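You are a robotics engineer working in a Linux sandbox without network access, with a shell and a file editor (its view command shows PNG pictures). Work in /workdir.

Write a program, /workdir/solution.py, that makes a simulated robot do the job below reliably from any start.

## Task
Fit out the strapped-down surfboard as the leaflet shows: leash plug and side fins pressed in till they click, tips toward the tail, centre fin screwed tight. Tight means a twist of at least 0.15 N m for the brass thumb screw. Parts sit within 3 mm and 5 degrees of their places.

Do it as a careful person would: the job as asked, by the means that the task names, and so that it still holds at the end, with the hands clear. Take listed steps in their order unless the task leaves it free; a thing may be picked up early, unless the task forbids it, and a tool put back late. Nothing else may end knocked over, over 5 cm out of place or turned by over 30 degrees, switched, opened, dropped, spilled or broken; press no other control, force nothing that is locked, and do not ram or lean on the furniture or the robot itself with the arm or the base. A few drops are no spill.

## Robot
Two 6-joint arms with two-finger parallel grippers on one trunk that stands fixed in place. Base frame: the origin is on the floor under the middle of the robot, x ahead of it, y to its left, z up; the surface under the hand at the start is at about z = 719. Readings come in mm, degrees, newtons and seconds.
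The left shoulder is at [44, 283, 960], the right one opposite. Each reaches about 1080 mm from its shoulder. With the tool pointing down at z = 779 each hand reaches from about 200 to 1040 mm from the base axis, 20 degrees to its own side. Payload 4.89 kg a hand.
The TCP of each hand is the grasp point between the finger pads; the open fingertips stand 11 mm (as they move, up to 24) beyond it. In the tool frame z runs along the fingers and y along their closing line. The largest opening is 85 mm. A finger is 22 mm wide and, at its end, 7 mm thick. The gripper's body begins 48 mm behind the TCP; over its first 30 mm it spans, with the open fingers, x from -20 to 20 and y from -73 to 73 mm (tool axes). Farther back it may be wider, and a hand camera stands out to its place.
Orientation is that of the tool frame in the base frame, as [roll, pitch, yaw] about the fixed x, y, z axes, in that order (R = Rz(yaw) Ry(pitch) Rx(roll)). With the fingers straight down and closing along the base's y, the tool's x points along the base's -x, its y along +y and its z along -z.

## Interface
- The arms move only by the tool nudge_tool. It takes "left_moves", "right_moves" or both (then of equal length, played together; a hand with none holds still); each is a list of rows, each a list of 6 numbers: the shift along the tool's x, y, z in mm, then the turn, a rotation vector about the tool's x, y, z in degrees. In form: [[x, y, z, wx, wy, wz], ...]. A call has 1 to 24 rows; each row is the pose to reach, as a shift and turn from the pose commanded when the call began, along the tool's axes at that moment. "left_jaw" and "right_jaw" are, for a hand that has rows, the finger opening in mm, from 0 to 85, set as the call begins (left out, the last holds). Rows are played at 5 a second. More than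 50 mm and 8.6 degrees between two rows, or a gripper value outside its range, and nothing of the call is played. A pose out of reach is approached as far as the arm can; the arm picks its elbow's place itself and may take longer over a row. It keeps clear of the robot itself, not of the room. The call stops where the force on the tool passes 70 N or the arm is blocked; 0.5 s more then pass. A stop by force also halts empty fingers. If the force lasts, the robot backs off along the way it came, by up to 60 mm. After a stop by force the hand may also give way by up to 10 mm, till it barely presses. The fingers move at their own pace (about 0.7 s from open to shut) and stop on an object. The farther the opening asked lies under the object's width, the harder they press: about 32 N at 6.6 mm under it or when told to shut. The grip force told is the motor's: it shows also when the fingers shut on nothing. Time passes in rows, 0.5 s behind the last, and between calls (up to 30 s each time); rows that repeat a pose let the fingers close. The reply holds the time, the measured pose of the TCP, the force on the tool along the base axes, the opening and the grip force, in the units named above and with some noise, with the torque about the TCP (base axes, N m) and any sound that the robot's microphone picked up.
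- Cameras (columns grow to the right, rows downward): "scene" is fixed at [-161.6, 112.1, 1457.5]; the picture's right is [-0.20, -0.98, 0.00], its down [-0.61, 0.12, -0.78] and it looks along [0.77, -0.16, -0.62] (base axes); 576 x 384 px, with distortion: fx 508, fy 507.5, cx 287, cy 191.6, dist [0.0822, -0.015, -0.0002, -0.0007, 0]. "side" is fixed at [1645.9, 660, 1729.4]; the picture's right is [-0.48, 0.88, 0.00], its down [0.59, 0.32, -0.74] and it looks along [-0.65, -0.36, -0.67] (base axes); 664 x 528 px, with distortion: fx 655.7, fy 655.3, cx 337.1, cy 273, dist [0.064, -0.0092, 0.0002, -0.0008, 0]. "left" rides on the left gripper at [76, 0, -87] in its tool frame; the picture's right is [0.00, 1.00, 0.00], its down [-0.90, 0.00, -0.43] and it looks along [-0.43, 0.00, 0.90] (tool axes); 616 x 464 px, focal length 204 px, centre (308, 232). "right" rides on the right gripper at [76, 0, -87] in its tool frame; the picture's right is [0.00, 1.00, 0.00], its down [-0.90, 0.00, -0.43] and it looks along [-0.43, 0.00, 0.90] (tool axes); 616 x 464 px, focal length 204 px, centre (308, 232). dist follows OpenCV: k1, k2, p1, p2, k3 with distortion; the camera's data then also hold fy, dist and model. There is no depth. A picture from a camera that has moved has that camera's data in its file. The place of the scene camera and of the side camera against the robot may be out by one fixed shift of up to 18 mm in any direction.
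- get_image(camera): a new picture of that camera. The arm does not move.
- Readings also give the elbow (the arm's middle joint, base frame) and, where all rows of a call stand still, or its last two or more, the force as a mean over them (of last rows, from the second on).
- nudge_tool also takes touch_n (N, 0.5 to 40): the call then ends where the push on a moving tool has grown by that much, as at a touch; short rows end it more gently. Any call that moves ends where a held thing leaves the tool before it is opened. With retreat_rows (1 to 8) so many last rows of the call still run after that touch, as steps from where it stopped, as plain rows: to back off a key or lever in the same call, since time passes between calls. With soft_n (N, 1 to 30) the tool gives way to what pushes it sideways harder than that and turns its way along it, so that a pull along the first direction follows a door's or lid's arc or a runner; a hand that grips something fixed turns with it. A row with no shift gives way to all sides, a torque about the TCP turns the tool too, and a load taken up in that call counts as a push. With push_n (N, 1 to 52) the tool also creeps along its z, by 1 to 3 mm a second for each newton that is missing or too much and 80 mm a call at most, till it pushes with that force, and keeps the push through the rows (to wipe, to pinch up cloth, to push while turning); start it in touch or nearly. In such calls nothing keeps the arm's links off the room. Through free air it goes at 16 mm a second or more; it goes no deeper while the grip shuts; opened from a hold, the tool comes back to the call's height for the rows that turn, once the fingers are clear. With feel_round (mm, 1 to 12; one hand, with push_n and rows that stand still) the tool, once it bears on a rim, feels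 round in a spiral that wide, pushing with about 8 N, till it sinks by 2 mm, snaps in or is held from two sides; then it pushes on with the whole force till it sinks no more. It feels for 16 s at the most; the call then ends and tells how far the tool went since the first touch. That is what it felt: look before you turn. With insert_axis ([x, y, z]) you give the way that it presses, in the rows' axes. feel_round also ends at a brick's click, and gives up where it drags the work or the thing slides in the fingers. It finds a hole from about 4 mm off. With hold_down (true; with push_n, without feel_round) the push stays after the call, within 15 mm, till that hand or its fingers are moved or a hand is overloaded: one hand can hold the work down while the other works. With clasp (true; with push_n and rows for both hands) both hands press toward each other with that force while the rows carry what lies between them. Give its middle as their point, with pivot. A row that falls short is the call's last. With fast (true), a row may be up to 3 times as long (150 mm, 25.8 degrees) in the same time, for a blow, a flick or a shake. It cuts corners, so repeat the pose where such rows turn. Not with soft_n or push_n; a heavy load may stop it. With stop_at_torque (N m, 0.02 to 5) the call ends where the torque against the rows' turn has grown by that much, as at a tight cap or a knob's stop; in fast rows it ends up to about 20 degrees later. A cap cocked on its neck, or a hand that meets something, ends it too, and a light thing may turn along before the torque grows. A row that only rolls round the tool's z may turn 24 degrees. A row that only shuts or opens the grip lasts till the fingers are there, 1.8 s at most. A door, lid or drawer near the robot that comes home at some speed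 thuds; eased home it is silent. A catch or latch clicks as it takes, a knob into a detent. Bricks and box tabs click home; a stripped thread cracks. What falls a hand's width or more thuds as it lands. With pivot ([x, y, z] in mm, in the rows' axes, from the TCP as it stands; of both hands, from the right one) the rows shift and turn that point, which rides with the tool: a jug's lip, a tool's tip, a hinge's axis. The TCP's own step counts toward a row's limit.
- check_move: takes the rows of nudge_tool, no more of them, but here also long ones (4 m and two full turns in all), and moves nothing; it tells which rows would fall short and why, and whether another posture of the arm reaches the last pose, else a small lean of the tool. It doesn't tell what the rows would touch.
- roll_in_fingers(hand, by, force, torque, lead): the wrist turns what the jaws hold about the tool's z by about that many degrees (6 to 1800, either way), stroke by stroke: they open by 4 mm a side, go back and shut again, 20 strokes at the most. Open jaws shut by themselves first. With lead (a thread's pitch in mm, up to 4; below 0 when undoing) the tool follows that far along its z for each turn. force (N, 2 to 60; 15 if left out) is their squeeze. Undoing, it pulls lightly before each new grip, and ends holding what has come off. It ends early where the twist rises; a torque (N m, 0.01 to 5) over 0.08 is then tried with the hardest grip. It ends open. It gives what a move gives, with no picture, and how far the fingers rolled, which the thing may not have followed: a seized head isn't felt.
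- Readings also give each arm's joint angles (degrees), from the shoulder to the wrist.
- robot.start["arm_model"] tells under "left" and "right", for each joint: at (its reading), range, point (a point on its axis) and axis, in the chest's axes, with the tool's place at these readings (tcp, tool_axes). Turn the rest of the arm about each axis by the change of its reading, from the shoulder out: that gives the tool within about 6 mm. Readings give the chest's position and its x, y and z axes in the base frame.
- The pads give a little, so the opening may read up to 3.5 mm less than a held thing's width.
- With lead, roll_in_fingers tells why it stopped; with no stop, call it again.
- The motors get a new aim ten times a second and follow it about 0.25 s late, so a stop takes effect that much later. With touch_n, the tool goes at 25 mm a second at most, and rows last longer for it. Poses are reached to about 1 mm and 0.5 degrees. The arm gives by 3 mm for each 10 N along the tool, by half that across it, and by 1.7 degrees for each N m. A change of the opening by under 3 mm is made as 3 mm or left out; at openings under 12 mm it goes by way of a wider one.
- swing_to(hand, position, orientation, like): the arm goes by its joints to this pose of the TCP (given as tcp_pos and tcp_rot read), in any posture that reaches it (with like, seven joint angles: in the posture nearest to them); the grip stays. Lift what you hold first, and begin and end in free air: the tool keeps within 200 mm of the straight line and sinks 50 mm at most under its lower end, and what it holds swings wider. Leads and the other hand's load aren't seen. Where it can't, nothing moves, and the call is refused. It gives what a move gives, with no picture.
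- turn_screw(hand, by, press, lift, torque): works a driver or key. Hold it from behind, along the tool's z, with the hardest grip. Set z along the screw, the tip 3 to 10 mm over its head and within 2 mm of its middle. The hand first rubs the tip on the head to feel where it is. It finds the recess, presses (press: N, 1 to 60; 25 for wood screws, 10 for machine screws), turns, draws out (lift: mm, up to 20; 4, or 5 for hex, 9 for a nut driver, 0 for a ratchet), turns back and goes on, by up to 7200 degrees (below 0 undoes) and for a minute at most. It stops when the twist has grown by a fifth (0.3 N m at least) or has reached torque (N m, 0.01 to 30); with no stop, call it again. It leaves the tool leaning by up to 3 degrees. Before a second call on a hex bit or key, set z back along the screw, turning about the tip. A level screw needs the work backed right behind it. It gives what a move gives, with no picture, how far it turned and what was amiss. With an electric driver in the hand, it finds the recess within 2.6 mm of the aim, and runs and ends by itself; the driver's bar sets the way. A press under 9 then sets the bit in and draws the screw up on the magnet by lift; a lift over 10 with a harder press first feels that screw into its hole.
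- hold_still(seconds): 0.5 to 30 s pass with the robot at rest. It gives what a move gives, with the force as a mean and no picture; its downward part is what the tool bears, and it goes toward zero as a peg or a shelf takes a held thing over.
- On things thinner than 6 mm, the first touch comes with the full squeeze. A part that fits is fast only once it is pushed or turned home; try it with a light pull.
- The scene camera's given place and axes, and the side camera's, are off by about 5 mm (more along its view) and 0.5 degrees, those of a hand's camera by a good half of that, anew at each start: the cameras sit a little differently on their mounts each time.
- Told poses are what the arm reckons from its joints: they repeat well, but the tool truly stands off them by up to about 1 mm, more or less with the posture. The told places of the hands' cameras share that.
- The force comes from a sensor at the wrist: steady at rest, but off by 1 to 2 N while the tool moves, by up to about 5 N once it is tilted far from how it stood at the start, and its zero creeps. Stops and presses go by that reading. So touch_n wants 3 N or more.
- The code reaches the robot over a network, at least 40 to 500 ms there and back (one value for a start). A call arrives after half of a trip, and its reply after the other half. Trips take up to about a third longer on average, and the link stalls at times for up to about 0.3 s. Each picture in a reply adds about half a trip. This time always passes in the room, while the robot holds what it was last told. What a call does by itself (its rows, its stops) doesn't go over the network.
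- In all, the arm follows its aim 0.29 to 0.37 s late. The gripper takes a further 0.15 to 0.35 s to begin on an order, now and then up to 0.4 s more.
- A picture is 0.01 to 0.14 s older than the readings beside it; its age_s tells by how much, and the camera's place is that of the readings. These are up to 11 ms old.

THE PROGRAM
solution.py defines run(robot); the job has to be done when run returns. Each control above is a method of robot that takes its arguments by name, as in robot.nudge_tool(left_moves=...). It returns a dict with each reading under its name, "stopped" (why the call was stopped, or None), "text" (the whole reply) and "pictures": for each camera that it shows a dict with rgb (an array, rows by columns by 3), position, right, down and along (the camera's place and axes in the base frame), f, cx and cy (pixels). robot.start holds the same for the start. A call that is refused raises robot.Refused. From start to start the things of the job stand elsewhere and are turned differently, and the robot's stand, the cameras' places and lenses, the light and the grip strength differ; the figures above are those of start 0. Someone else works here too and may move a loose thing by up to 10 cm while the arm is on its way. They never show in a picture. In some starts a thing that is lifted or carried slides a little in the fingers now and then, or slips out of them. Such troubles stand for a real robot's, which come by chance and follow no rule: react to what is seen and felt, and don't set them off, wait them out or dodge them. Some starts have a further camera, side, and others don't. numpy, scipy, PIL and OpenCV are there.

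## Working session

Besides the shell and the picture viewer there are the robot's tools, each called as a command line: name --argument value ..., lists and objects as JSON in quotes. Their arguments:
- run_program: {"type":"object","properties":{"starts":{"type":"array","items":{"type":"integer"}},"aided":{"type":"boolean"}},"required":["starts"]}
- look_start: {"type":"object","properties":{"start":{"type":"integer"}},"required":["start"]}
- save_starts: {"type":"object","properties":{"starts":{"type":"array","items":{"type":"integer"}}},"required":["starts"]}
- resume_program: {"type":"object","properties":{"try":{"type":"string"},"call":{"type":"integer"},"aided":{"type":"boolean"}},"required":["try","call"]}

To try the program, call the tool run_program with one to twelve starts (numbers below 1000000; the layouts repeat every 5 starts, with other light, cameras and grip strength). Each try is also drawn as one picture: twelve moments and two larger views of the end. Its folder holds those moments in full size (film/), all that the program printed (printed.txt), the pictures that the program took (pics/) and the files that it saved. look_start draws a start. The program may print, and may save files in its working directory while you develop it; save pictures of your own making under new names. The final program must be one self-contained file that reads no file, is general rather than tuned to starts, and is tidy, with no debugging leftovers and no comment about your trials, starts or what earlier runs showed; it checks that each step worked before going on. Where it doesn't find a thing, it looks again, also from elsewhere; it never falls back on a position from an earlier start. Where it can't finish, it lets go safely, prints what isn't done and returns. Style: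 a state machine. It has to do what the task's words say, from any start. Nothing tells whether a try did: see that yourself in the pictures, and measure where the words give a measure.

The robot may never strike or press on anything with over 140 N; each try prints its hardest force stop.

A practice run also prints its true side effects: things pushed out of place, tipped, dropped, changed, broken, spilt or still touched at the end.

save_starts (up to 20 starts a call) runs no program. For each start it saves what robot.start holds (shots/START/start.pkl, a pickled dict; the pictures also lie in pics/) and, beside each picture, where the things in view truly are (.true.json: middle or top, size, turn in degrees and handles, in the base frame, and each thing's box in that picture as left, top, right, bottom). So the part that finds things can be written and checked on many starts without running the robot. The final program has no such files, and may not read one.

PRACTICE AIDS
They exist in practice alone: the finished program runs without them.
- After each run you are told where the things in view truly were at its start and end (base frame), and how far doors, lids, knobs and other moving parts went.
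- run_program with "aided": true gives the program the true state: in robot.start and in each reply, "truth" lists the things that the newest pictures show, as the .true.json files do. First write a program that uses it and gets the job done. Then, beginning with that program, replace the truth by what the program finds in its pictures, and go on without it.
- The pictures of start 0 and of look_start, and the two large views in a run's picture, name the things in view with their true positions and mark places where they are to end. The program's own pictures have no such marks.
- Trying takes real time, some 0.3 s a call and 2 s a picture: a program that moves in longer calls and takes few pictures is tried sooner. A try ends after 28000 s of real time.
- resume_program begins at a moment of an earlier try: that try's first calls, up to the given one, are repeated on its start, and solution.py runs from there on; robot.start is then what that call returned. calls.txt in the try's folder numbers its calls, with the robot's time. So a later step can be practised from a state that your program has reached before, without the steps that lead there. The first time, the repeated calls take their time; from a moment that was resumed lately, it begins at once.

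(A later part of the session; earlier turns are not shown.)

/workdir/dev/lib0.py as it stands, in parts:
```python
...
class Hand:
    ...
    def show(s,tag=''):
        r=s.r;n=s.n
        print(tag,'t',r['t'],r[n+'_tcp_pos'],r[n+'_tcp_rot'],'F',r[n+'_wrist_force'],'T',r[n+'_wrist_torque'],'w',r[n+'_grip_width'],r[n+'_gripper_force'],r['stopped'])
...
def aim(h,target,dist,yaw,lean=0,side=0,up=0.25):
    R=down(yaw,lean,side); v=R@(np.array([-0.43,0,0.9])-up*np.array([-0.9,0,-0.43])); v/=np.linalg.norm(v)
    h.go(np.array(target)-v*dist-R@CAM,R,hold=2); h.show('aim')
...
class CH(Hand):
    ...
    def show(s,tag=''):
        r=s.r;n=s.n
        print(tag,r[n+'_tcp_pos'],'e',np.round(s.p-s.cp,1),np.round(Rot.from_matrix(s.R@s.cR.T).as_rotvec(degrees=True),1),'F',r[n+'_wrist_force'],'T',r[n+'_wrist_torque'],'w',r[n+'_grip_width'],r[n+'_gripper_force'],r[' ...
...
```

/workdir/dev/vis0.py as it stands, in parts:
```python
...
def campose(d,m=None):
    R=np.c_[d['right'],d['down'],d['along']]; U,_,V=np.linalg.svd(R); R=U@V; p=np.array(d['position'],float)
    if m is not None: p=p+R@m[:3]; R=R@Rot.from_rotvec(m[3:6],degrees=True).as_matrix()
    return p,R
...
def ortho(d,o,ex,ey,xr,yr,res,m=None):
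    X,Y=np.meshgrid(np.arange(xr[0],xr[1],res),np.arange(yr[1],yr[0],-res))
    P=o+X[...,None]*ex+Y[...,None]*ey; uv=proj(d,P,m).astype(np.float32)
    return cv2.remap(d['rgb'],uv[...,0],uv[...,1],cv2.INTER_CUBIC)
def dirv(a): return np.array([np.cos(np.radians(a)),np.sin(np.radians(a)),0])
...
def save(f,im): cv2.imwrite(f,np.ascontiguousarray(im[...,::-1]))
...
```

View /tmp/a.png

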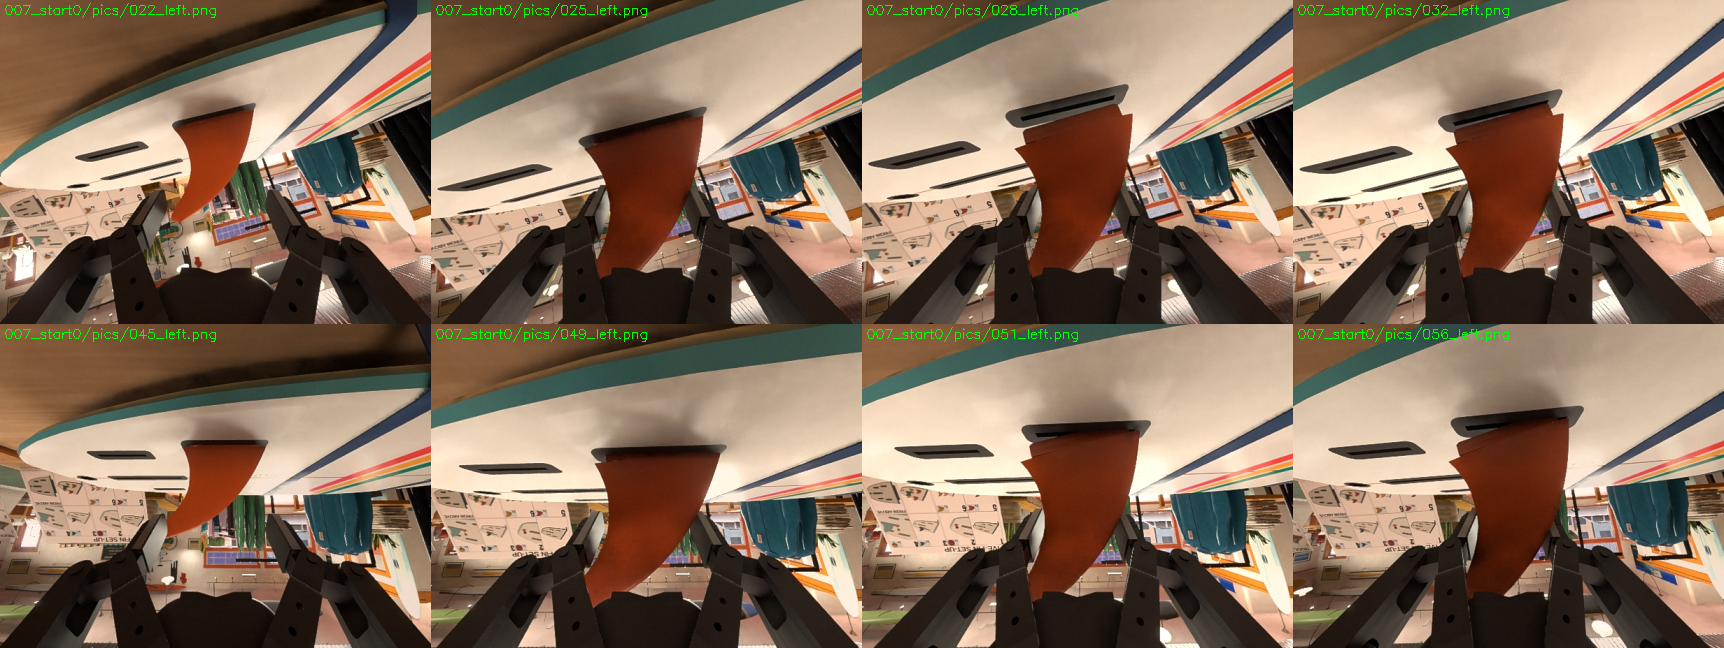

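```bash
cd /workdir; cat > /tmp/c.py <<'E'
import sys; sys.path.insert(0,'dev')
from vis0 import *
np.set_printoptions(precision=3,suppress=True,linewidth=150)
S=pickle.load(open('runs/005_start0/shots.pkl','rb'))
d=S[4]; o=np.array([642.5,237.4,960.5]); ex=dirv(106.1+180); Z=np.array([0,0,1.])
xr,yr=(-80,80),(-100,50); res=0.1
a=ortho(d,o,ex,Z,xr,yr,res).astype(float)
c=np.median(a[1000:1100,600:700].reshape(-1,3),0); print(c)
m=(np.linalg.norm(a-c,axis=2)<45)
lab,n=ndi.label(m); m=lab==lab[1050,650]
for h in list(range(-89,-68,2))+list(range(-65,42,5))+[37,38,39]:
    r=np.nonzero(m[int((yr[1]-h)/res)])[0]
    if len(r): print(h,round(r[0]*res+xr[0],1),round(r[-1]*res+xr[0],1))
S6=pickle.load(open('runs/006_start0/shots.pkl','rb'))
mm=np.array([0.3,-3.7,-1.2,0,-0.39,0])
ims=[cv2.resize((255*(S6[i]['rgb'][215:325,258:358]/255.)**0.6).astype(np.uint8),None,fx=4,fy=4,interpolation=cv2.INTER_CUBIC) for i in (0,2,3,9,10,12)]
S4=pickle.load(open('runs/004_start0/shots.pkl','rb'))
ims+= [cv2.resize(S4[22]['rgb'][y:y+55,283:333],None,fx=8,fy=8,interpolation=cv2.INTER_CUBIC) for y in (53,163)]
save('/tmp/a.png',np.vstack([np.hstack(ims[:4]),np.hstack(ims[4:])]))
E
python3 /tmp/c.py
```

```text
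[132.  55.  11.]
-87 -51.7 32.8
-85 -52.8 34.9
-83 -52.7 35.4
-81 -52.7 35.5
-79 -52.7 35.0
-77 -53.1 34.6
-75 -62.1 33.8
-73 -63.8 34.7
-71 -62.9 43.0
-69 -60.6 42.0
-65 -58.6 39.9
-60 -56.0 37.8
-55 -53.6 36.2
-50 -51.1 35.5
-45 -48.2 33.4
-40 -45.7 33.0
-35 -42.5 33.1
-30 -39.5 33.1
-25 -35.8 33.0
-20 -33.6 33.6
-15 -29.7 34.3
-10 -25.2 35.8
-5 15.1 38.5
0 15.6 40.4
5 16.1 43.4
10 16.4 47.0
15 15.1 53.6
20 19.0 57.1
25 21.7 62.3
30 32.2 66.8
35 47.6 64.1
37 53.4 61.0
38 56.2 59.2
39 53.4 59.9
```

View /tmp/a.png

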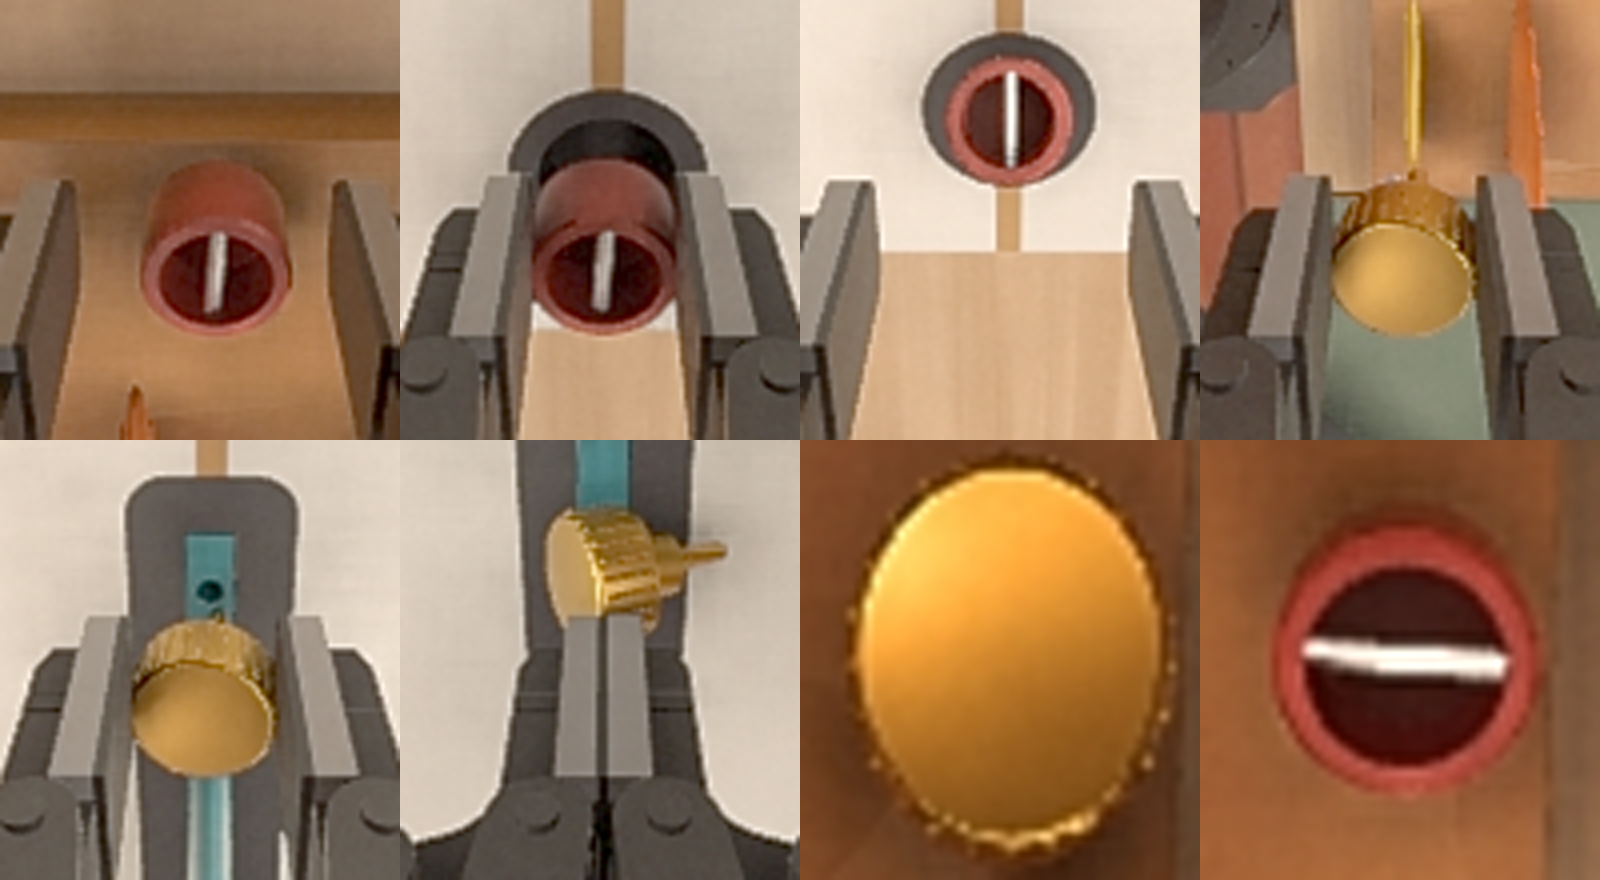

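```bash
mkdir -p /workdir/src; cd /workdir; cat > src/1_base.py <<'E'
"""Fits out a strapped-down surfboard in the order of its leaflet.

Leash plug, centre fin, thumb screw, the two orange fins, the two yellow fins.  A state
machine (class Job) takes each part through fetching, carrying, entering, fastening and
inspecting.  Lengths are in mm, angles in degrees, and poses are 4 x 4 matrices.

The frames of the board, the rack and the fins have x toward the tail and z up.
"""
import itertools
from collections import Counter, namedtuple
from enum import Enum, auto

import cv2
import numpy as np
from numpy.linalg import inv, norm
from scipy import ndimage
from scipy.optimize import least_squares
from scipy.spatial import cKDTree
from scipy.spatial.transform import Rotation


class Trouble(Exception):
    """A step did not work out."""


# ------------------------------------------------------------------------------ geometry

UP = np.array([0.0, 0.0, 1.0])


def pose(x=0.0, y=0.0, z=0.0, rx=0.0, ry=0.0, rz=0.0):
    """The pose with this shift and this rotation vector."""
    matrix = np.eye(4)
    matrix[:3, :3] = Rotation.from_rotvec([rx, ry, rz], degrees=True).as_matrix()
    matrix[:3, 3] = x, y, z
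    return matrix


def six(matrix):
    """The shift and the rotation vector of a pose."""
    return np.r_[matrix[:3, 3], Rotation.from_matrix(matrix[:3, :3]).as_rotvec(degrees=True)]


def apply(matrix, points):
    return np.asarray(points, float) @ matrix[:3, :3].T + matrix[:3, 3]


def raised(matrix, height):
    return pose(z=height) @ matrix


def placed(matrix, point):
    """The same orientation at another point."""
    return pose(*(point - matrix[:3, 3])) @ matrix


def between(first, second, share):
    return first @ pose(*(six(inv(first) @ second) * share))


def gap(first, second):
    """The distance and the angle from one pose to another."""
    change = six(inv(first) @ second)
    return norm(change[:3]), norm(change[3:])


def unit(vectors):
    return vectors / (norm(vectors, axis=-1, keepdims=True) + 1e-12)


def heading(vector):
    return np.degrees(np.arctan2(vector[1], vector[0]))


def tilt(matrix):
    return np.degrees(np.arccos(np.clip(matrix[2, 2], -1, 1)))


def wrap(angle, period=360.0):
    return (angle + period / 2) % period - period / 2


DOWN = pose(ry=180)


# -------------------------------------------------------------------------------- shapes
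# An outline is an array (n, 3, 3): for each sample its point, tangent and outward direction.

def line_edges(start, end, outward, spacing):
    start, end = np.array(start, float), np.array(end, float)
    count = max(1, round(norm(end - start) / spacing))
    return np.array([(start + (end - start) * (i + 0.5) / count, unit(end - start), outward)
                     for i in range(count)])


def ring_edges(centre, radius, count):
    angles = (np.arange(count) + 0.5) * 2 * np.pi / count
    outward = np.c_[np.cos(angles), np.sin(angles), np.zeros(count)]
    return np.stack([outward * radius + centre, np.cross(UP, outward), outward], axis=1)


def box_edges(x, y, length, width, corner):
    """The straight sides of a level rectangle with rounded corners."""
    a, b = length / 2, width / 2
    sides = []
    for s in (1, -1):
        sides.append(line_edges((x - a + corner, y + s * b, 0), (x + a - corner, y + s * b, 0), (0, s, 0), 5))
        sides.append(line_edges((x + s * a, y - b + corner, 0), (x + s * a, y + b - corner, 0), (s, 0, 0), 1.5))
    return np.vstack(sides)


def profile_edges(corners, y, spacing):
    """A line through (x, z) corners that runs clockwise round a fin seen from -y."""
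    return np.vstack([line_edges((a[0], y, a[1]), (b[0], y, b[1]),
                                 unit(np.array([a[1] - b[1], 0, b[0] - a[0]])), spacing)
                      for a, b in zip(corners, corners[1:])])


class Fin:
    """A fin; its origin is the middle of the blade's foot, with the tab below it."""

    depth = 15.0

    def __init__(self, name, hue, blade, tab, thickness):
        self.name, self.hue, self.tab, self.thickness = name, hue, tab, thickness
        self.blade = np.array(blade, float)
        self.height = self.blade[:, 1].max()
        self.blade_edges = profile_edges(self.blade, 0, 5)
        self.core = self.height * np.array([(x, 0, z) for x, z in (
            (-0.3, 0.12), (-0.15, 0.35), (0.0, 0.55), (0.2, 0.7), (0.4, 0.82), (0.55, 0.91), (0.22, 0.45))])
        foot = line_edges((tab[0], 0, -self.depth), (tab[1], 0, -self.depth), -UP, 5)
        self.hull = np.vstack([self.blade_edges[:, 0], foot[:, 0]])

    def outline(self, eye):
        """Blade and tab as seen from the side."""
        front, back = self.tab
        tab = [(back, -3), (back, -self.depth), (front, -self.depth), (front, -3)]
        return np.vstack([self.blade_edges, profile_edges(tab, np.sign(eye[1]) * self.thickness / 2, 3)])


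class Round:
    """The plug or the screw; its origin is the middle of its top face."""

    def __init__(self, name, hue, radius, head, depth):
        self.name, self.hue, self.radius, self.head, self.depth = name, hue, radius, head, depth
        self.top = ring_edges((0, 0, 0), radius, 36)
        self.core = self.top[::4, 0] * 0.87
        self.hull = np.vstack([self.top[::3, 0], self.top[::3, 0] - UP * head, [-UP * depth]])

    def outline(self, eye):
        """The rim of the face that shows, and the near half of the other rim."""
        bottom = ring_edges((0, 0, -self.head), self.radius, 36)
        shown, other = (self.top, bottom) if eye[2] > -self.head / 2 else (bottom, self.top)
        facing = np.sum(unit(eye - other[:, 0]) * other[:, 2], axis=1)
        return np.vstack([shown[facing < 0], other[facing >= 0]])


BLADE = np.array([(-54.3, 0), (-44.8, 18.3), (-33.7, 38.3), (-20.5, 58.3), (-8, 71.5), (10, 86), (24, 95),
                  (41, 103.3), (56.4, 108.8), (69, 112), (75, 109.5), (78, 105), (71, 97.5), (60.5, 88),
                  (52.1, 78.3), (44.5, 63.3), (41.8, 48), (41.8, 33.3), (46.3, 14), (53.5, 0)])
ORANGE = Fin("orange side fin", 17, BLADE, (-44, 44), 6.6)
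YELLOW = Fin("yellow side fin", 45, BLADE * (0.797, 0.812), (-35, 35), 6.6)
TEAL = Fin("teal centre fin", 190, BLADE * (1.065, 1.205), (-100, 50), 8.8)
PLUG = Round("leash plug", 357, 11.9, 18.0, 18.0)
SCREW = Round("thumb screw", 40, 11.8, 12.0, 31.0)
SCREW_HOLE = np.array([-88.0, 0.0, 0.0])

# The board's origin is the middle of the plug's cup.  Flanges: x, y, length, width.
FLANGES = np.array([(0, 0, 35.8, 35.8), (-138.1, 0, 173.2, 31.5),
                    (-150, 110, 93.5, 29), (-150, -110, 93.5, 29),
                    (-300, 135, 111.4, 29), (-300, -135, 111.4, 29)])
BOARD_EDGES = np.vstack([ring_edges((0, 0, 0), FLANGES[0, 2] / 2, 32)]
                        + [box_edges(*flange, 9) for flange in FLANGES[1:]])
BOARD_PLAN = ((-1030, -800, -450, -300, -150, -40, 35), (60, 200, 220, 205, 172, 132, 85))
BOARD_OVER_TABLE = 90.7

# The rack's origin is the foot of the blade in its middle slot.
RACK_SLOTS = (-106, -53, 0, 53, 106)
RACK_BOLTS = [(x, y, -1) for x in (-60.2, 60.2) for y in (-118.5, 118.5)]
RACK_PLAN = ((-110, 70), (-127, 127))
RACK_OVER_TABLE = 19.0
E
cat > src/2_arm.py <<'E'


# ---------------------------------------------------------------------------------- arms

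Posture = namedtuple("Posture", "slack roll balls")
CAMERA = np.array([76.0, 0.0, -87.0])


def fingertip(opening):
    """How far the fingertips stand beyond the TCP; the fingers swing on 57 mm links."""
    return np.sqrt(57.15 ** 2 - (opening / 2 - 5.5) ** 2) - 32.9


def hand_balls(opening):
    """Balls (x, y, z, radius) in the tool frame that cover the hand behind its pads."""
    y, z = opening / 2, fingertip(opening)
    knuckle = 54 + opening / 10
    finger = [(y + 7, z - 22, 11), (y + 14, z - 42, 15), ((y + 22 + knuckle) / 2, -46, 15), (knuckle, -68, 15)]
    balls = [(0, s * out, back, radius) for s in (1, -1) for out, back, radius in finger]
    balls += [(0, s * 18, -68, 20) for s in (1, -1)] + [(77, s * 22, -98, 18) for s in (1, 0, -1)]
    return np.array(balls + [(0, 0, -110, 42), (-42, 0, -98, 22), (0, 0, -155, 45), (0, 0, -200, 45)])


def hand_blocks(opening):
    """Convex blocks in the tool frame that cover what the hand hides from its own camera."""
    y, z = opening / 2, fingertip(opening)
    pad = [(11, y, z), (11, y + 8, z), (11, y + 15, z - 12), (11, y, z - 40), (11, y + 17, z - 40)]
    links = [(20, y - 1, z - 38), (20, y + 30, z - 42), (20, 5, -75), (20, 75, -75)]
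    blocks = [[(sx * a, sy * b, c) for a, b, c in block for sx in (1, -1)]
              for block in (pad, links) for sy in (1, -1)]
    return blocks + [[(a, sy * 40, c) for a, c in ((-30, -45), (20, -48), (38, -82)) for sy in (1, -1)]]


class Link:
    """The line to the robot; it keeps the newest readings and all that was heard."""

    def __init__(self, robot):
        self.robot = robot
        self.readings = robot.start
        self.sounds = []

    def call(self, control, **arguments):
        try:
            reply = getattr(self.robot, control)(**arguments)
        except self.robot.Refused as refusal:
            raise Trouble(f"{control} was refused: {refusal}") from refusal
        self.sounds += [line for line in reply["text"].splitlines() if line.startswith("heard")]
        if "left_tcp_pos" in reply:
            self.readings = reply
        return reply

    def clicks(self):
        return sum("snap" in sound or "click" in sound for sound in self.sounds)


class Arm:
    """One arm with its hand and camera.

    Rows count from the commanded pose, which is never told, and sticking joints leave the
    hand a little off it.  So `aim` follows that pose with a Kalman filter.
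    """

    def __init__(self, link, name):
        self.link, self.name = link, name
        self.side = 1 if name == "left" else -1
        self.mount = np.eye(4)
        self.calibrated = False
        self.zero = np.zeros(3)
        self.reset_aim()
        model = link.robot.start["arm_model"][name]
        joints = np.array(model["point"]) + link.readings["chest position"]
        across = np.array(model["axis"][1])
        self.base = joints[0]
        self.upper, self.fore = (norm(np.cross(joints[i + 1] - joints[i], across)) for i in (2, 3))
        self.offset = abs((joints[5] - joints[0]) @ across)
        self.neck = norm(joints[6] - joints[5])
        self.length = norm(np.subtract(model["tcp"], model["point"][6]))

    def read(self, what):
        return self.link.readings[f"{self.name}_{what}"]

    @property
    def tool(self):
        turn = Rotation.from_euler("xyz", self.read("tcp_rot"), degrees=True)
        return pose(*self.read("tcp_pos"), *turn.as_rotvec(degrees=True))

    @property
    def opening(self):
        return self.read("grip_width")

    @property
    def force(self):
        return np.array(self.link.readings.get(f"{self.name}_mean force", self.read("wrist_force"))) - self.zero

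    def tare(self):
        self.zero = self.zero + self.force

    def reset_aim(self):
        self.aim = self.tool
        self.doubt = np.diag([0.5] * 3 + [0.25] * 3) ** 2

    def posture(self, tool, opening=30):
        """For a pose of the tool: the reach left over, the last joint's angle, and balls round the arm."""
        wrist = tool[:3, 3] - self.length * tool[:3, 2]
        out = wrist - self.base
        swing = np.arctan2(out[1], out[0]) + self.side * np.arcsin(min(1, self.offset / norm(out[:2])))
        ahead = np.array([np.cos(swing), np.sin(swing), 0])
        across = np.cross(UP, ahead)
        neck = unit(np.cross(tool[:3, 2], across))
        bend = wrist - self.neck * neck
        end = bend + self.side * self.offset * across
        span = norm(end - self.base)
        cosine = (self.upper ** 2 + span ** 2 - self.fore ** 2) / (2 * self.upper * span)
        rise = np.arcsin((end - self.base)[2] / span) + np.arccos(np.clip(cosine, -1, 1))
        elbow = self.base + self.upper * (np.cos(rise) * ahead + np.sin(rise) * UP)
        links = [wrist, wrist - 20 * tool[:3, 2], (wrist + bend) / 2, bend, bend - 20 * neck, (bend + end) / 2]
        links += [end + (elbow - end) * share for share in np.linspace(0, 1, 9)]
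        hand = hand_balls(opening)
        balls = np.vstack([np.c_[apply(tool, hand[:, :3]), hand[:, 3]], np.c_[links, np.full(len(links), 52)]])
        roll = np.degrees(np.arctan2(neck @ tool[:3, 1], -neck @ tool[:3, 0]))
        return Posture(min(self.upper + self.fore - span, span - 200), roll, balls)

    def reaches(self, tool, slack=6):
        posture = self.posture(tool)
        return posture.slack >= slack and abs(posture.roll) < 165

    def upright(self, point, roll=0.0):
        """The tool pointing down at a point, with the last joint at this angle."""
        tool = placed(DOWN, point)
        return tool @ pose(rz=wrap(roll - self.posture(tool).roll))

    def move(self, *stations, step=40.0, jaw=None, touch=None, rest=2):
        """Goes straight through the stations, `step` mm a row.  False if the robot stopped short."""
        path, last = [], self.aim
        for station in stations:
            distance, angle = gap(last, station)
            count = int(np.ceil(max(distance / step, angle / min(7.0, step), 1)))
            path += [between(last, station, (i + 1) / count) for i in range(count)]
            last = station
        path += [last] * rest
        for first in range(0, len(path), 24):
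            batch = path[first:first + 24]
            order = {f"{self.name}_moves": [six(inv(self.aim) @ row).tolist() for row in batch]}
            if jaw is not None and first == 0:
                order[f"{self.name}_jaw"] = jaw
            if touch:
                order["touch_n"] = touch
            if self.link.call("nudge_tool", **order)["stopped"]:
                self.reset_aim()
                return False
            self._follow(batch[-1])
        return True

    def _follow(self, aim):
        carry = np.eye(6)
        carry[:3, 3:] = np.radians(np.cross(np.eye(3), aim[:3, 3] - self.aim[:3, 3])).T
        self.doubt = carry @ self.doubt @ carry.T + np.diag([0.03] * 3 + [0.003] * 3) ** 2
        self.aim = aim

    def glide(self, *stations, **options):
        """A move that ends in free air, where the reading shows how the commanded pose stands."""
        if not self.move(*stations, **options):
            raise Trouble(f"the {self.name} arm stopped: {self.link.readings['stopped']}")
        tool = self.tool
        error = np.r_[tool[:3, 3] - self.aim[:3, 3], six(tool @ inv(self.aim))[3:]]
        if norm(error[:3]) > 8:
            self.reset_aim()
            raise Trouble(f"the {self.name} arm fell short by {norm(error[:3]):.0f} mm")
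        gain = self.doubt @ inv(self.doubt + np.diag([0.4] * 3 + [0.2] * 3) ** 2)
        change = gain @ error
        self.doubt = self.doubt - gain @ self.doubt
        self.aim = placed(pose(0, 0, 0, *change[3:]) @ self.aim, self.aim[:3, 3] + change[:3])
        self.tare()

    def set_jaw(self, opening):
        self.move(jaw=opening, rest=7)

    def look(self):
        return View(self.link.call("get_image", camera=self.name)["pictures"][self.name], self)
E
cat > src/3_vision.py <<'E'


# -------------------------------------------------------------------------------- vision

Fit = namedtuple("Fit", "pose share count")


class View:
    """A picture with its camera."""

    def __init__(self, picture, arm=None):
        self.rgb = cv2.GaussianBlur(np.asarray(picture["rgb"], np.float32), (0, 0), 0.7)
        turn = Rotation.from_matrix(np.c_[picture["right"], picture["down"], picture["along"]])
        self.told = pose(*picture["position"], *turn.as_rotvec(degrees=True))
        self.focal = np.array([picture["f"], picture.get("fy", picture["f"])])
        self.centre = np.array([picture["cx"], picture["cy"]]) - 0.5
        self.bulge = picture.get("dist", (0, 0))[:2]
        self.arm = arm
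        self.hidden = np.zeros(self.rgb.shape[:2], np.uint8)
        if arm:
            self.tool = arm.tool
            for block in hand_blocks(arm.opening):
                self.hide(apply(self.tool, block), 3 if arm.calibrated else 10)

    @property
    def camera(self):
        return self.told @ self.arm.mount if self.arm else self.told

    def _stretch(self, flat):
        square = np.minimum(np.sum(flat ** 2, axis=-1, keepdims=True), 2)
        return 1 + self.bulge[0] * square + self.bulge[1] * square ** 2

    def pixels(self, points):
        """Where points given in the camera's frame show."""
        flat = points[..., :2] / np.maximum(points[..., 2:], 1)
        return flat * self._stretch(flat) * self.focal + self.centre

    def project(self, points):
        return self.pixels(apply(inv(self.camera), points))

    def on_level(self, pixels, height):
        """Where the rays of these pixels meet a level plane."""
        flat = (pixels - self.centre) / self.focal
        flat = flat / self._stretch(flat / self._stretch(flat))
        rays = np.c_[flat, np.ones(len(flat))] @ self.camera[:3, :3].T
        eye = self.camera[:3, 3]
        return eye + rays * (height - eye[2]) / np.minimum(rays[:, 2:], -1e-3)

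    def hide(self, points, margin):
        """Leaves what lies behind these points out of all searches."""
        hull = cv2.convexHull(np.clip(self.project(points), -5000, 5000).round().astype(np.int32))
        cv2.fillConvexPoly(self.hidden, hull, 1)
        cv2.polylines(self.hidden, [hull], True, 1, 2 * margin)

    def sample(self, pixels, image=None):
        """The values at a grid of pixels, and whether each is in plain sight."""
        grid = np.clip(pixels, -9, 9999).astype(np.float32)
        values = cv2.remap(self.rgb if image is None else image, grid, None, cv2.INTER_LINEAR,
                           borderMode=cv2.BORDER_REPLICATE)
        return values, cv2.remap(self.hidden, grid, None, cv2.INTER_NEAREST, borderValue=1) == 0


def likeness(rgb, hue):
    """From 0 to 1: how much white-balanced colours look like strong paint of this hue."""
    hsv = cv2.cvtColor(np.float32(rgb), cv2.COLOR_RGB2HSV)
    width, dull = (22, 0.15) if hue == TEAL.hue else (10, 0.4)
    return np.exp(-0.5 * (wrap(hsv[..., 0] - hue) / width) ** 2) * np.clip((hsv[..., 1] - dull) / 0.3, 0, 1)


def dark_to_light(inner, outer):
    """Judges the edge of a dark flange on the white board."""
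    return (outer.min(axis=-1) > 1.25 * inner.min(axis=-1) + 10) & (inner.min(axis=-1) > 0.5 * inner.max(axis=-1))


def any_edge(inner, outer):
    return np.ones(inner.shape[:2])


def paint_ends(colour):
    """Judges edges that have this colour inside and another one outside."""
    def tint(rgb):
        return (rgb + 4) / np.sum(rgb + 4, axis=-1, keepdims=True)

    def judge(inner, outer):
        near, far = (norm(tint(side) - tint(colour), axis=-1) for side in (inner, outer))
        return np.exp(-(near / 0.16) ** 2) * np.clip(0.25 + (far - near) / 0.06, 0.02, 1)
    return judge


def find_edges(view, to_camera, outline, judge, reach):
    """Seeks each sample of an outline within `reach` pixels.

    Returns the points found, their pixels and normals, and how many samples were in sight.
    """
    points = outline[:, 0]
    at, ahead, outside = (view.pixels(apply(to_camera, points + 0.2 * shift))
                          for shift in (0, outline[:, 1], outline[:, 2]))
    along = unit(ahead - at)
    normal = along[:, ::-1] * (1, -1)
    normal *= np.sign(np.sum(normal * (outside - at), axis=1, keepdims=True))
    steps = np.arange(-reach - 2.5, reach + 2.51, 0.5)
    grid = at[:, None] + steps[:, None] * normal[:, None]
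    profile = np.mean([view.sample(grid + shift * along[:, None])[0] for shift in (-1, 0, 1)], axis=0)
    in_sight = view.sample(grid)[1]
    slope = profile[:, 6:-2] - profile[:, 2:-6]
    grey = slope.mean(axis=-1, keepdims=True)
    strength = norm(grey + 2 * (slope - grey), axis=-1)
    score = strength * judge(profile[:, :-8], profile[:, 8:]) * in_sight[:, :-8] * in_sight[:, 8:]
    score *= np.exp(-0.5 * (steps[4:-4] / reach) ** 2)
    peaks = (strength[:, 1:-1] >= strength[:, :-2]) & (strength[:, 1:-1] > strength[:, 2:])
    score = score[:, 1:-1] * peaks
    rows, best = np.arange(len(points)), score.argmax(axis=1)
    before, top, after = (strength[rows, best + i] for i in range(3))
    shift = steps[5:-5][best] + 0.25 * (before - after) / np.minimum(before - 2 * top + after, -1e-6)
    found = score[rows, best] > 7
    pixels = at + shift[:, None] * normal
    return points[found], pixels[found], normal[found], int(in_sight[:, len(steps) // 2].sum())


def adjust(sightings, to_camera, spread, reaches):
    """Finds the numbers that lay outlines on the edges in the pictures.

    sightings: (view, outline, judge); to_camera(numbers, view) poses the outline; spread is how
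    far from zero each number is expected.  Returns the numbers, and the share and the count of
    samples that then lie on an edge.
    """
    spread = np.r_[spread, 0.4]
    free = spread > 0
    scaled = np.zeros(free.sum())

    def numbers(values):
        full = np.zeros(len(spread))
        full[free] = values * spread[free]
        return full[:-1], full[-1]

    def misses(values):
        guess, bloom = numbers(values)
        poses = {view: to_camera(guess, view) for view in views}
        return np.concatenate([np.sum((view.pixels(apply(poses[view], points)) - pixels) * normal, axis=1) + bloom
                               for view, points, pixels, normal, _ in edges])

    def costs(values):
        miss = misses(values) / softness
        return np.r_[np.sign(miss) * np.sqrt(np.log1p(miss ** 2)), values]

    views = {view for view, _, _ in sightings}
    for reach in reaches:
        softness = max(0.6, reach / 4)
        edges = [(view, *find_edges(view, to_camera(numbers(scaled)[0], view), outline, judge, reach))
                 for view, outline, judge in sightings]
        scaled = least_squares(costs, scaled, max_nfev=25).x
    count = int(np.sum(np.abs(misses(scaled)) < 1.2))
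    return numbers(scaled)[0], count / max(1, sum(edge[-1] for edge in edges)), count


def fit_pose(sightings, guess, spread, reaches):
    """Refines the pose of a thing; spread is given along and about its own axes."""
    change, share, count = adjust(sightings, lambda x, view: inv(view.camera) @ guess @ pose(*x), spread, reaches)
    return Fit(guess @ pose(*change), share, count)


def board_sightings(views):
    return [(view, BOARD_EDGES, dark_to_light) for view in views]


def colour_of(view, shape, where):
    values, in_sight = view.sample(view.project(apply(where, shape.core))[None])
    return np.median(values[in_sight] if in_sight.any() else values[0], axis=0)


def fit_part(views, shape, guess, spread, reaches, outline=None):
    sightings = [(view, shape.outline(apply(inv(guess), view.camera[:3, 3])) if outline is None else outline,
                  paint_ends(colour_of(view, shape, guess))) for view in views]
    return fit_pose(sightings, guess, spread, reaches)


def find_board(view, height):
    """Matches dark patches on white with the pattern of the flanges; its scale gives the height."""
    white = cv2.morphologyEx(view.rgb.min(axis=2), cv2.MORPH_CLOSE, np.ones((41, 41), np.uint8))
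    dark = (view.rgb.max(axis=2) < 0.65 * white) & (white > 60) & (view.hidden == 0)
    count, labels, stats, _ = cv2.connectedComponentsWithStats(dark.astype(np.uint8))
    patches = []
    for label in range(1, count):
        if 12 < stats[label, cv2.CC_STAT_AREA] < 8000:
            flat = view.on_level(np.argwhere(labels == label)[:, ::-1], height)[:, :2]
            middle, size, _ = cv2.minAreaRect(flat.astype(np.float32))
            if 18 < max(size) < 260 and 12 < min(size) < 60:
                patches.append((complex(*middle), max(size)))
    if len(patches) < 3:
        return None
    middles, lengths = (np.array(column) for column in zip(*patches))
    pattern = FLANGES[:, 0] + 1j * FLANGES[:, 1]
    best, match = 2.3, None
    for i, j in itertools.permutations(range(len(patches)), 2):
        for a, b in itertools.combinations(range(len(pattern)), 2):
            turn = (middles[i] - middles[j]) / (pattern[a] - pattern[b])
            if 0.65 < abs(turn) < 1.5:
                expected = (pattern - pattern[a]) * turn + middles[i]
                miss = np.abs(expected[:, None] - middles) + 0.5 * np.abs(FLANGES[:, 2:3] * abs(turn) - lengths)
                score = np.maximum(0, 1 - miss.min(axis=1) / 20).sum()
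                if score > best:
                    best, match = score, (expected[0], turn)
    if match is None:
        return None
    cup, turn = match
    eye = view.camera[:3, 3]
    guess = pose(*(eye + ((cup.real, cup.imag, height) - eye) / abs(turn)), rz=np.angle(turn, deg=True))
    fit = fit_pose(board_sightings([view]), guess, (10, 10, 10, 0, 0, 3), (5, 3, 2))
    return fit if fit.share > 0.5 and fit.count > 120 else None


def white_balance(view, board):
    """The gains that make the board's paint white in this camera."""
    spots = [(x, y, 0) for x in range(-330, 0, 30) for y in (-65, -40, 40, 65)]
    values, in_sight = view.sample(view.project(apply(board, spots))[None])
    values = values[in_sight]
    values = values[(values.min(axis=1) > 0.6 * values.max(axis=1)) & (values.min(axis=1) > 70)]
    if len(values) < 8:
        return np.ones(3)
    return np.median(values.mean(axis=1, keepdims=True) / values, axis=0)


def level_grid(frame, half, pitch):
    ticks = np.arange(-half, half + 0.01, pitch)
    x, y = np.meshgrid(ticks, ticks)
    return apply(frame, np.dstack([x, y, np.zeros_like(x)]))


def find_rack(views, gains, around, half, pitch, turns):
    """Seeks a teal fin between side fins of either colour, on a level grid round a pose.

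    Returns the rack's pose, the fin in each slot and a score from 0 to 1.
    """
    grid = level_grid(around, half + 150, pitch)
    evidence = {}
    for fin in (TEAL, ORANGE, YELLOW):
        paint = [likeness(view.rgb * gain, fin.hue) for view, gain in zip(views, gains)]
        evidence[fin] = []
        for spot in fin.core:
            values, in_sight = np.swapaxes([view.sample(view.project(grid + UP * spot[2]), image)
                                            for view, image in zip(views, paint)], 0, 1)
            doubt = 0.3
            mean = (np.sum(np.sqrt(values) * in_sight, axis=0) / (in_sight.sum(axis=0) + doubt)) ** 2
            evidence[fin].append(mean.astype(np.float32))

    def blade(fin, y, turn):
        shifts = apply(pose(rz=turn), fin.core + (0, y, 0))[:, :2] / pitch
        return np.mean([cv2.warpAffine(layer, np.c_[np.eye(2), -shift], layer.shape)
                        for layer, shift in zip(evidence[fin], shifts)], axis=0)

    orders = [order[:2] + (TEAL,) + order[2:] for order in set(itertools.permutations((ORANGE, YELLOW) * 2))]
    best = (None, None, 0.0)
    for turn in turns:
        scores = {(fin, y): np.log(blade(fin, y, turn) + 0.02)
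                  for y in RACK_SLOTS for fin in ((ORANGE, YELLOW) if y else (TEAL,))}
        for order in orders:
            total = np.exp((sum(scores[key] for key in zip(order, RACK_SLOTS)) + scores[TEAL, 0]) / 6)
            cell = np.unravel_index(total.argmax(), total.shape)
            if total[cell] > best[2]:
                best = placed(around @ pose(rz=turn), grid[cell]), order, total[cell]
    return best


def fit_rack(views, guess, stock, spread, reaches):
    """Refines the rack's pose by its bolts and by the fins in it; stock maps a slot's y to its fin."""
    bolts = np.vstack([ring_edges(bolt, 4, 12) for bolt in RACK_BOLTS])
    sightings = [(view, bolts, any_edge) for view in views]
    for view, (y, fin) in itertools.product(views, stock.items()):
        eye = apply(inv(guess @ pose(y=y)), view.camera[:3, 3])
        outline = fin.blade_edges[np.abs(unit(eye - fin.blade_edges[:, 0])[:, 1]) > 0.3]
        if fin is TEAL:
            outline = np.vstack([outline, TONGUE_EDGES])
        if len(outline):
            sightings.append((view, outline + [(0, y, 0), (0, 0, 0), (0, 0, 0)],
                              paint_ends(colour_of(view, fin, guess @ pose(y=y)))))
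    return fit_pose(sightings, guess, spread, reaches)


def find_round(views, gains, shape, around, half, heights):
    """Seeks a disc of the part's colour that all views see at one place.  Returns it and a score."""
    pitch = 1.5
    radius = norm(level_grid(np.eye(4), 21, pitch), axis=-1)
    disc, ring = (np.float32(area) / area.sum() for area in (radius < 11, (radius > 15) & (radius < 21)))
    paint = [likeness(view.rgb * gain, shape.hue) for view, gain in zip(views, gains)]
    best = (None, 0.0)
    for height in heights:
        grid = level_grid(pose(around[0], around[1], height), half, pitch)
        scores = []
        for view, image in zip(views, paint):
            values, in_sight = view.sample(view.project(grid), image)
            scores.append((cv2.filter2D(values, -1, disc) - cv2.filter2D(values, -1, ring)) * in_sight)
        total = np.min(scores, axis=0)
        cell = np.unravel_index(total.argmax(), total.shape)
        if total[cell] > best[1]:
            best = grid[cell], total[cell]
    return best


def find_bar(view, plug):
    """The turn of the plug's bright bar against the pose given, and how well it stands out."""
    turns = np.arange(-90, 90, 1.0)
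    spots = np.array([(x, 0, -3.0) for x in (-7, -6, -5, -4, 4, 5, 6, 7)])
    values, _ = view.sample(view.project(np.array([apply(plug @ pose(rz=turn), spots) for turn in turns])))
    light = ndimage.gaussian_filter1d(values[..., 1:].mean(axis=(1, 2)), 5, mode="wrap")
    return turns[light.argmax()], light.max() / (np.median(light) + 5)
E
cat >> src/1_base.py <<'E'
E
python3 - <<'E'
import re
s=open('/workdir/src/1_base.py').read()
s=s.replace("SCREW_HOLE = np.array([-88.0, 0.0, 0.0])\n","""
# The centre fin's tab runs on ahead of its blade as a tongue with the screw's hole.
SCREW_HOLE = np.array([-88.0, 0.0, 0.0])
TONGUE_EDGES = np.vstack([line_edges((-98, s * 4.4, 0), (-60, s * 4.4, 0), (0, s, 0), 3) for s in (1, -1)]
                         + [line_edges((-100, -3, 0), (-100, 3, 0), (-1, 0, 0), 1),
                            ring_edges(SCREW_HOLE, 2.3, 12) * [[1], [1], [-1]]])
""")
open('/workdir/src/1_base.py','w').write(s)
E
cat > dev/t_start.py <<'E'
import sys,pickle,json,time,types
exec(''.join(open(f'/workdir/src/{f}').read() for f in ('1_base.py','2_arm.py','3_vision.py')))
np.set_printoptions(precision=1,suppress=True,linewidth=170)
for i in map(int,sys.argv[1:]):
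    s=pickle.load(open(f'/workdir/shots/{i}/start.pkl','rb')); link=Link(types.SimpleNamespace(start=s)); arms={n:Arm(link,n) for n in('left','right')}
    T={t['name']:t for t in json.load(open(f'/workdir/shots/{i}/pics/000_scene.true.json'))['things']}; t=T['teal centre fin']
    true=pose(*t['centre'],rz=t['yaw'])@pose(8.5,0,-60)
    V={n:View(p,arms.get(n)) for n,p in s['pictures'].items()}; t0=time.time()
    F={n:find_board(v,800) for n,v in V.items()}
    print(i,' '.join(f"{n}:{six(inv(true)@f.pose)[[0,1,2,5]]} {f.share:.2f} {f.count}" for n,f in F.items() if f),round(time.time()-t0,1))
    b=(F['left'] or F['scene']).pose
    for use in (list(V),['scene','left','right']):
        vs=[V[n] for n in use]; t0=time.time()
        r,o,sc=find_rack(vs,[white_balance(v,b) for v in vs],b@pose(100,0,RACK_OVER_TABLE-BOARD_OVER_TABLE),450,6,range(-180,180,10))
        print('     rack',six(inv(true)@r)[[0,1,2,5]],''.join(f.name[0] for f in o),round(float(sc),2),round(time.time()-t0,1),end='')
    print()
E
python3 dev/t_start.py $(seq 0 19)
```

```text
0 scene:[-353.9   69.    73.4   -0.1] 1.00 304 right:[-353.5   65.6   64.6    0.4] 0.99 154 left:[-360.4   70.1   73.9    0.2] 0.99 170 side:[-364.9   63.5   67.8   -0. ] 1.00 304 0.2
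     rack [ 4.  -6.4  2.2  0.2] yotyo 0.53 0.6     rack [-2.1  5.5  2.2  0.2] yotyo 0.64 0.5
1 scene:[-366.5   69.7   71.7    0.4] 1.00 304 right:[-352.6   66.5   74.3    0.3] 0.96 135 left:[-357.2   71.2   69.7    0.3] 0.97 175 side:[-362.3   73.9   79.9    0.1] 1.00 304 0.2
     rack [-10.8   1.3  -2.    0.3] yotyo 0.56 0.6     rack [-10.8   1.3  -2.    0.3] yotyo 0.71 0.5
2 scene:[-334.7   78.5   89.     0.5] 1.00 304 left:[-354.    71.4   71.2    0.1] 1.00 156 side:[-337.3   73.3   64.1    0. ] 0.93 282 0.2
     rack [16.1  6.1 -0.5  0.1] yotyo 0.66 0.6     rack [16.1  6.1 -0.5  0.1] yotyo 0.63 0.5
3 scene:[-358.4   79.4   74.7    0.1] 0.99 300 left:[-358.1   69.1   74.3    0.2] 1.00 156 side:[-355.6   77.4   67.1    0.2] 1.00 304 0.3
     rack [ 6.1 10.2  2.6  0.2] yotyo 0.57 0.6     rack [0.1 4.2 2.6 0.2] yotyo 0.64 0.5
4 scene:[-358.9   74.9   66.6    0.2] 1.00 304 right:[-356.1   63.9   79.     0.6] 0.97 176 left:[-358.2   69.3   64.9    0.6] 0.97 186 side:[-353.6   73.4   75.3    0.4] 0.77 234 0.3
     rack [-17.4   0.9  -6.8   0.6] yotyo 0.74 0.6     rack [-17.4   0.9  -6.8   0.6] yotyo 0.72 0.6
5 scene:[-369.7   59.4   80.1   -0.1] 1.00 304 left:[-355.9   69.3   70.7    0.1] 0.96 189 side:[-354.2   64.5   70.3    0.1] 0.58 177 0.3
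     rack [ 2.3 -1.7 -1.   0.1] yotyo 0.65 0.6     rack [-3.7 -1.8 -1.   0.1] yotyo 0.6 0.5
6 scene:[-356.9   66.8   67.1   -0.4] 1.00 304 left:[-360.8   70.    67.3    0.4] 0.99 284 side:[-352.    51.4   74.5    0.4] 0.98 298 0.3
     rack [-14.3   0.5  -4.4   0.4] yotyo 0.38 0.6     rack [-8.3  0.5 -4.4  0.4] yotyo 0.48 0.5
7 scene:[-362.1   72.2   77.8    0.2] 1.00 304 right:[-357.4   70.5   69.     0.2] 0.97 138 left:[-354.7   66.3   74.2    0.4] 1.00 156 0.3
     rack [-2.3  2.6  2.5  0.4] yotyo 0.53 0.6     rack [-2.3  2.6  2.5  0.4] yotyo 0.56 0.5
8 scene:[-344.5   56.    76.1    0.1] 1.00 304 side:[-342.3   64.8   74.    -0. ] 1.00 304 0.2
     rack [-4.3 -9.2  4.4  0.1] yotyo 0.44 0.6     rack [-16.3 -15.2   4.4   0.1] yotyo 0.4 0.5
9 scene:[-349.    55.7   61.4    0.2] 1.00 304 left:[-350.3   71.    69.5    0.8] 0.94 198 side:[-358.8   55.3   74.8    0.3] 0.78 238 0.2
     rack [ 8.8 -8.2 -2.2  0.8] yotyo 0.3 0.6     rack [-3.4  3.6 -2.2  0.8] yotyo 0.3 0.5
10 scene:[-357.1   84.1   74.2    0.6] 1.00 304 left:[-357.6   66.9   72.1    0. ] 0.96 156 side:[-351.3   84.6   57.1    0.4] 1.00 304 0.3
     rack [-5.5  1.2  0.4  0. ] yotyo 0.38 0.6     rack [-5.5  1.2  0.4  0. ] yotyo 0.28 0.5
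11 scene:[-360.3   59.9   58.5    0. ] 1.00 304 left:[-355.6   67.1   66.7    0. ] 0.97 143 side:[-354.6   62.2   72.7    0.2] 1.00 304 0.2
     rack [ 2.4 -4.7 -5.   0. ] yotyo 0.42 0.6     rack [ -3.6 -10.7  -5.    0. ] yotyo 0.53 0.5
12 scene:[-354.2   63.    72.2    0.2] 1.00 304 left:[-358.4   66.1   66.     0. ] 1.00 156 side:[-362.5   61.9   81.9    0.2] 1.00 304 0.2
     rack [-0.4  0.2 -5.7  0. ] yotyo 0.57 0.6     rack [-0.4  0.2 -5.7  0. ] yotyo 0.5 0.5
13 scene:[-359.6   54.3   70.6    0.1] 1.00 304 side:[-356.4   53.6   74.3    0.1] 1.00 304 0.2
     rack [-13.4 -17.   -1.1   0.1] yotyo 0.46 0.6     rack [ -7.4 -11.   -1.1   0.1] yotyo 0.47 0.5
14 scene:[-353.8   78.4   70.6    0.4] 1.00 304 right:[-354.8   64.3   69.6    0.1] 1.00 156 left:[-355.    66.7   68.3    0.4] 0.96 223 side:[-351.    76.5   74.     0.1] 0.91 278 0.3
     rack [-14.4  -2.8  -3.4   0.4] yotyo 0.52 0.6     rack [-14.4  -2.8  -3.4   0.4] yotyo 0.46 0.5
15 scene:[-350.4   60.4   92.7   -0.1] 1.00 304 left:[-358.2   69.7   68.5    0.4] 0.98 170 0.2
     rack [-5.6  0.3 -3.2  0.4] yotyo 0.62 0.6     rack [-11.6   0.3  -3.2   0.4] yotyo 0.62 0.5
16 scene:[-357.8   57.8   80.9   -0.2] 1.00 304 right:[-357.    69.9   69.3    0.2] 0.97 156 left:[-355.1   69.2   73.7    0.2] 0.99 208 side:[-358.2   56.6   79.4    0.1] 1.00 304 0.2
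     rack [ 3.1 -1.7  2.   0.2] yotyo 0.44 0.6     rack [ 9.1 -1.7  2.   0.2] yotyo 0.5 0.5
17 scene:[-353.    80.1   70.9   -0.1] 1.00 304 side:[-348.2   67.9   72.1   -0.1] 1.00 304 0.2
     rack [-13.1  -4.4  -0.8  -0.1] yotyo 0.44 0.6     rack [-7.1  1.5 -0.8 -0.1] yotyo 0.49 0.5
18 scene:[-370.8   77.    78.7    0.1] 1.00 304 0.2
     rack [-0.7 -0.4  7.   0.1] yotyo 0.42 0.6     rack [ -30.7    5.6    7.  -159.9] oytoy 0.39 0.5
19 scene:[-351.7   64.6   73.1    0.5] 1.00 304 left:[-357.4   63.    76.     0.5] 0.99 247 side:[-351.2   58.4   69.1    0.3] 1.00 304 0.2
     rack [ 7.1 -6.1  4.3  0.5] yotyo 0.59 0.6     rack [ 1.1 -0.1  4.3  0.5] yotyo 0.62 0.5
```

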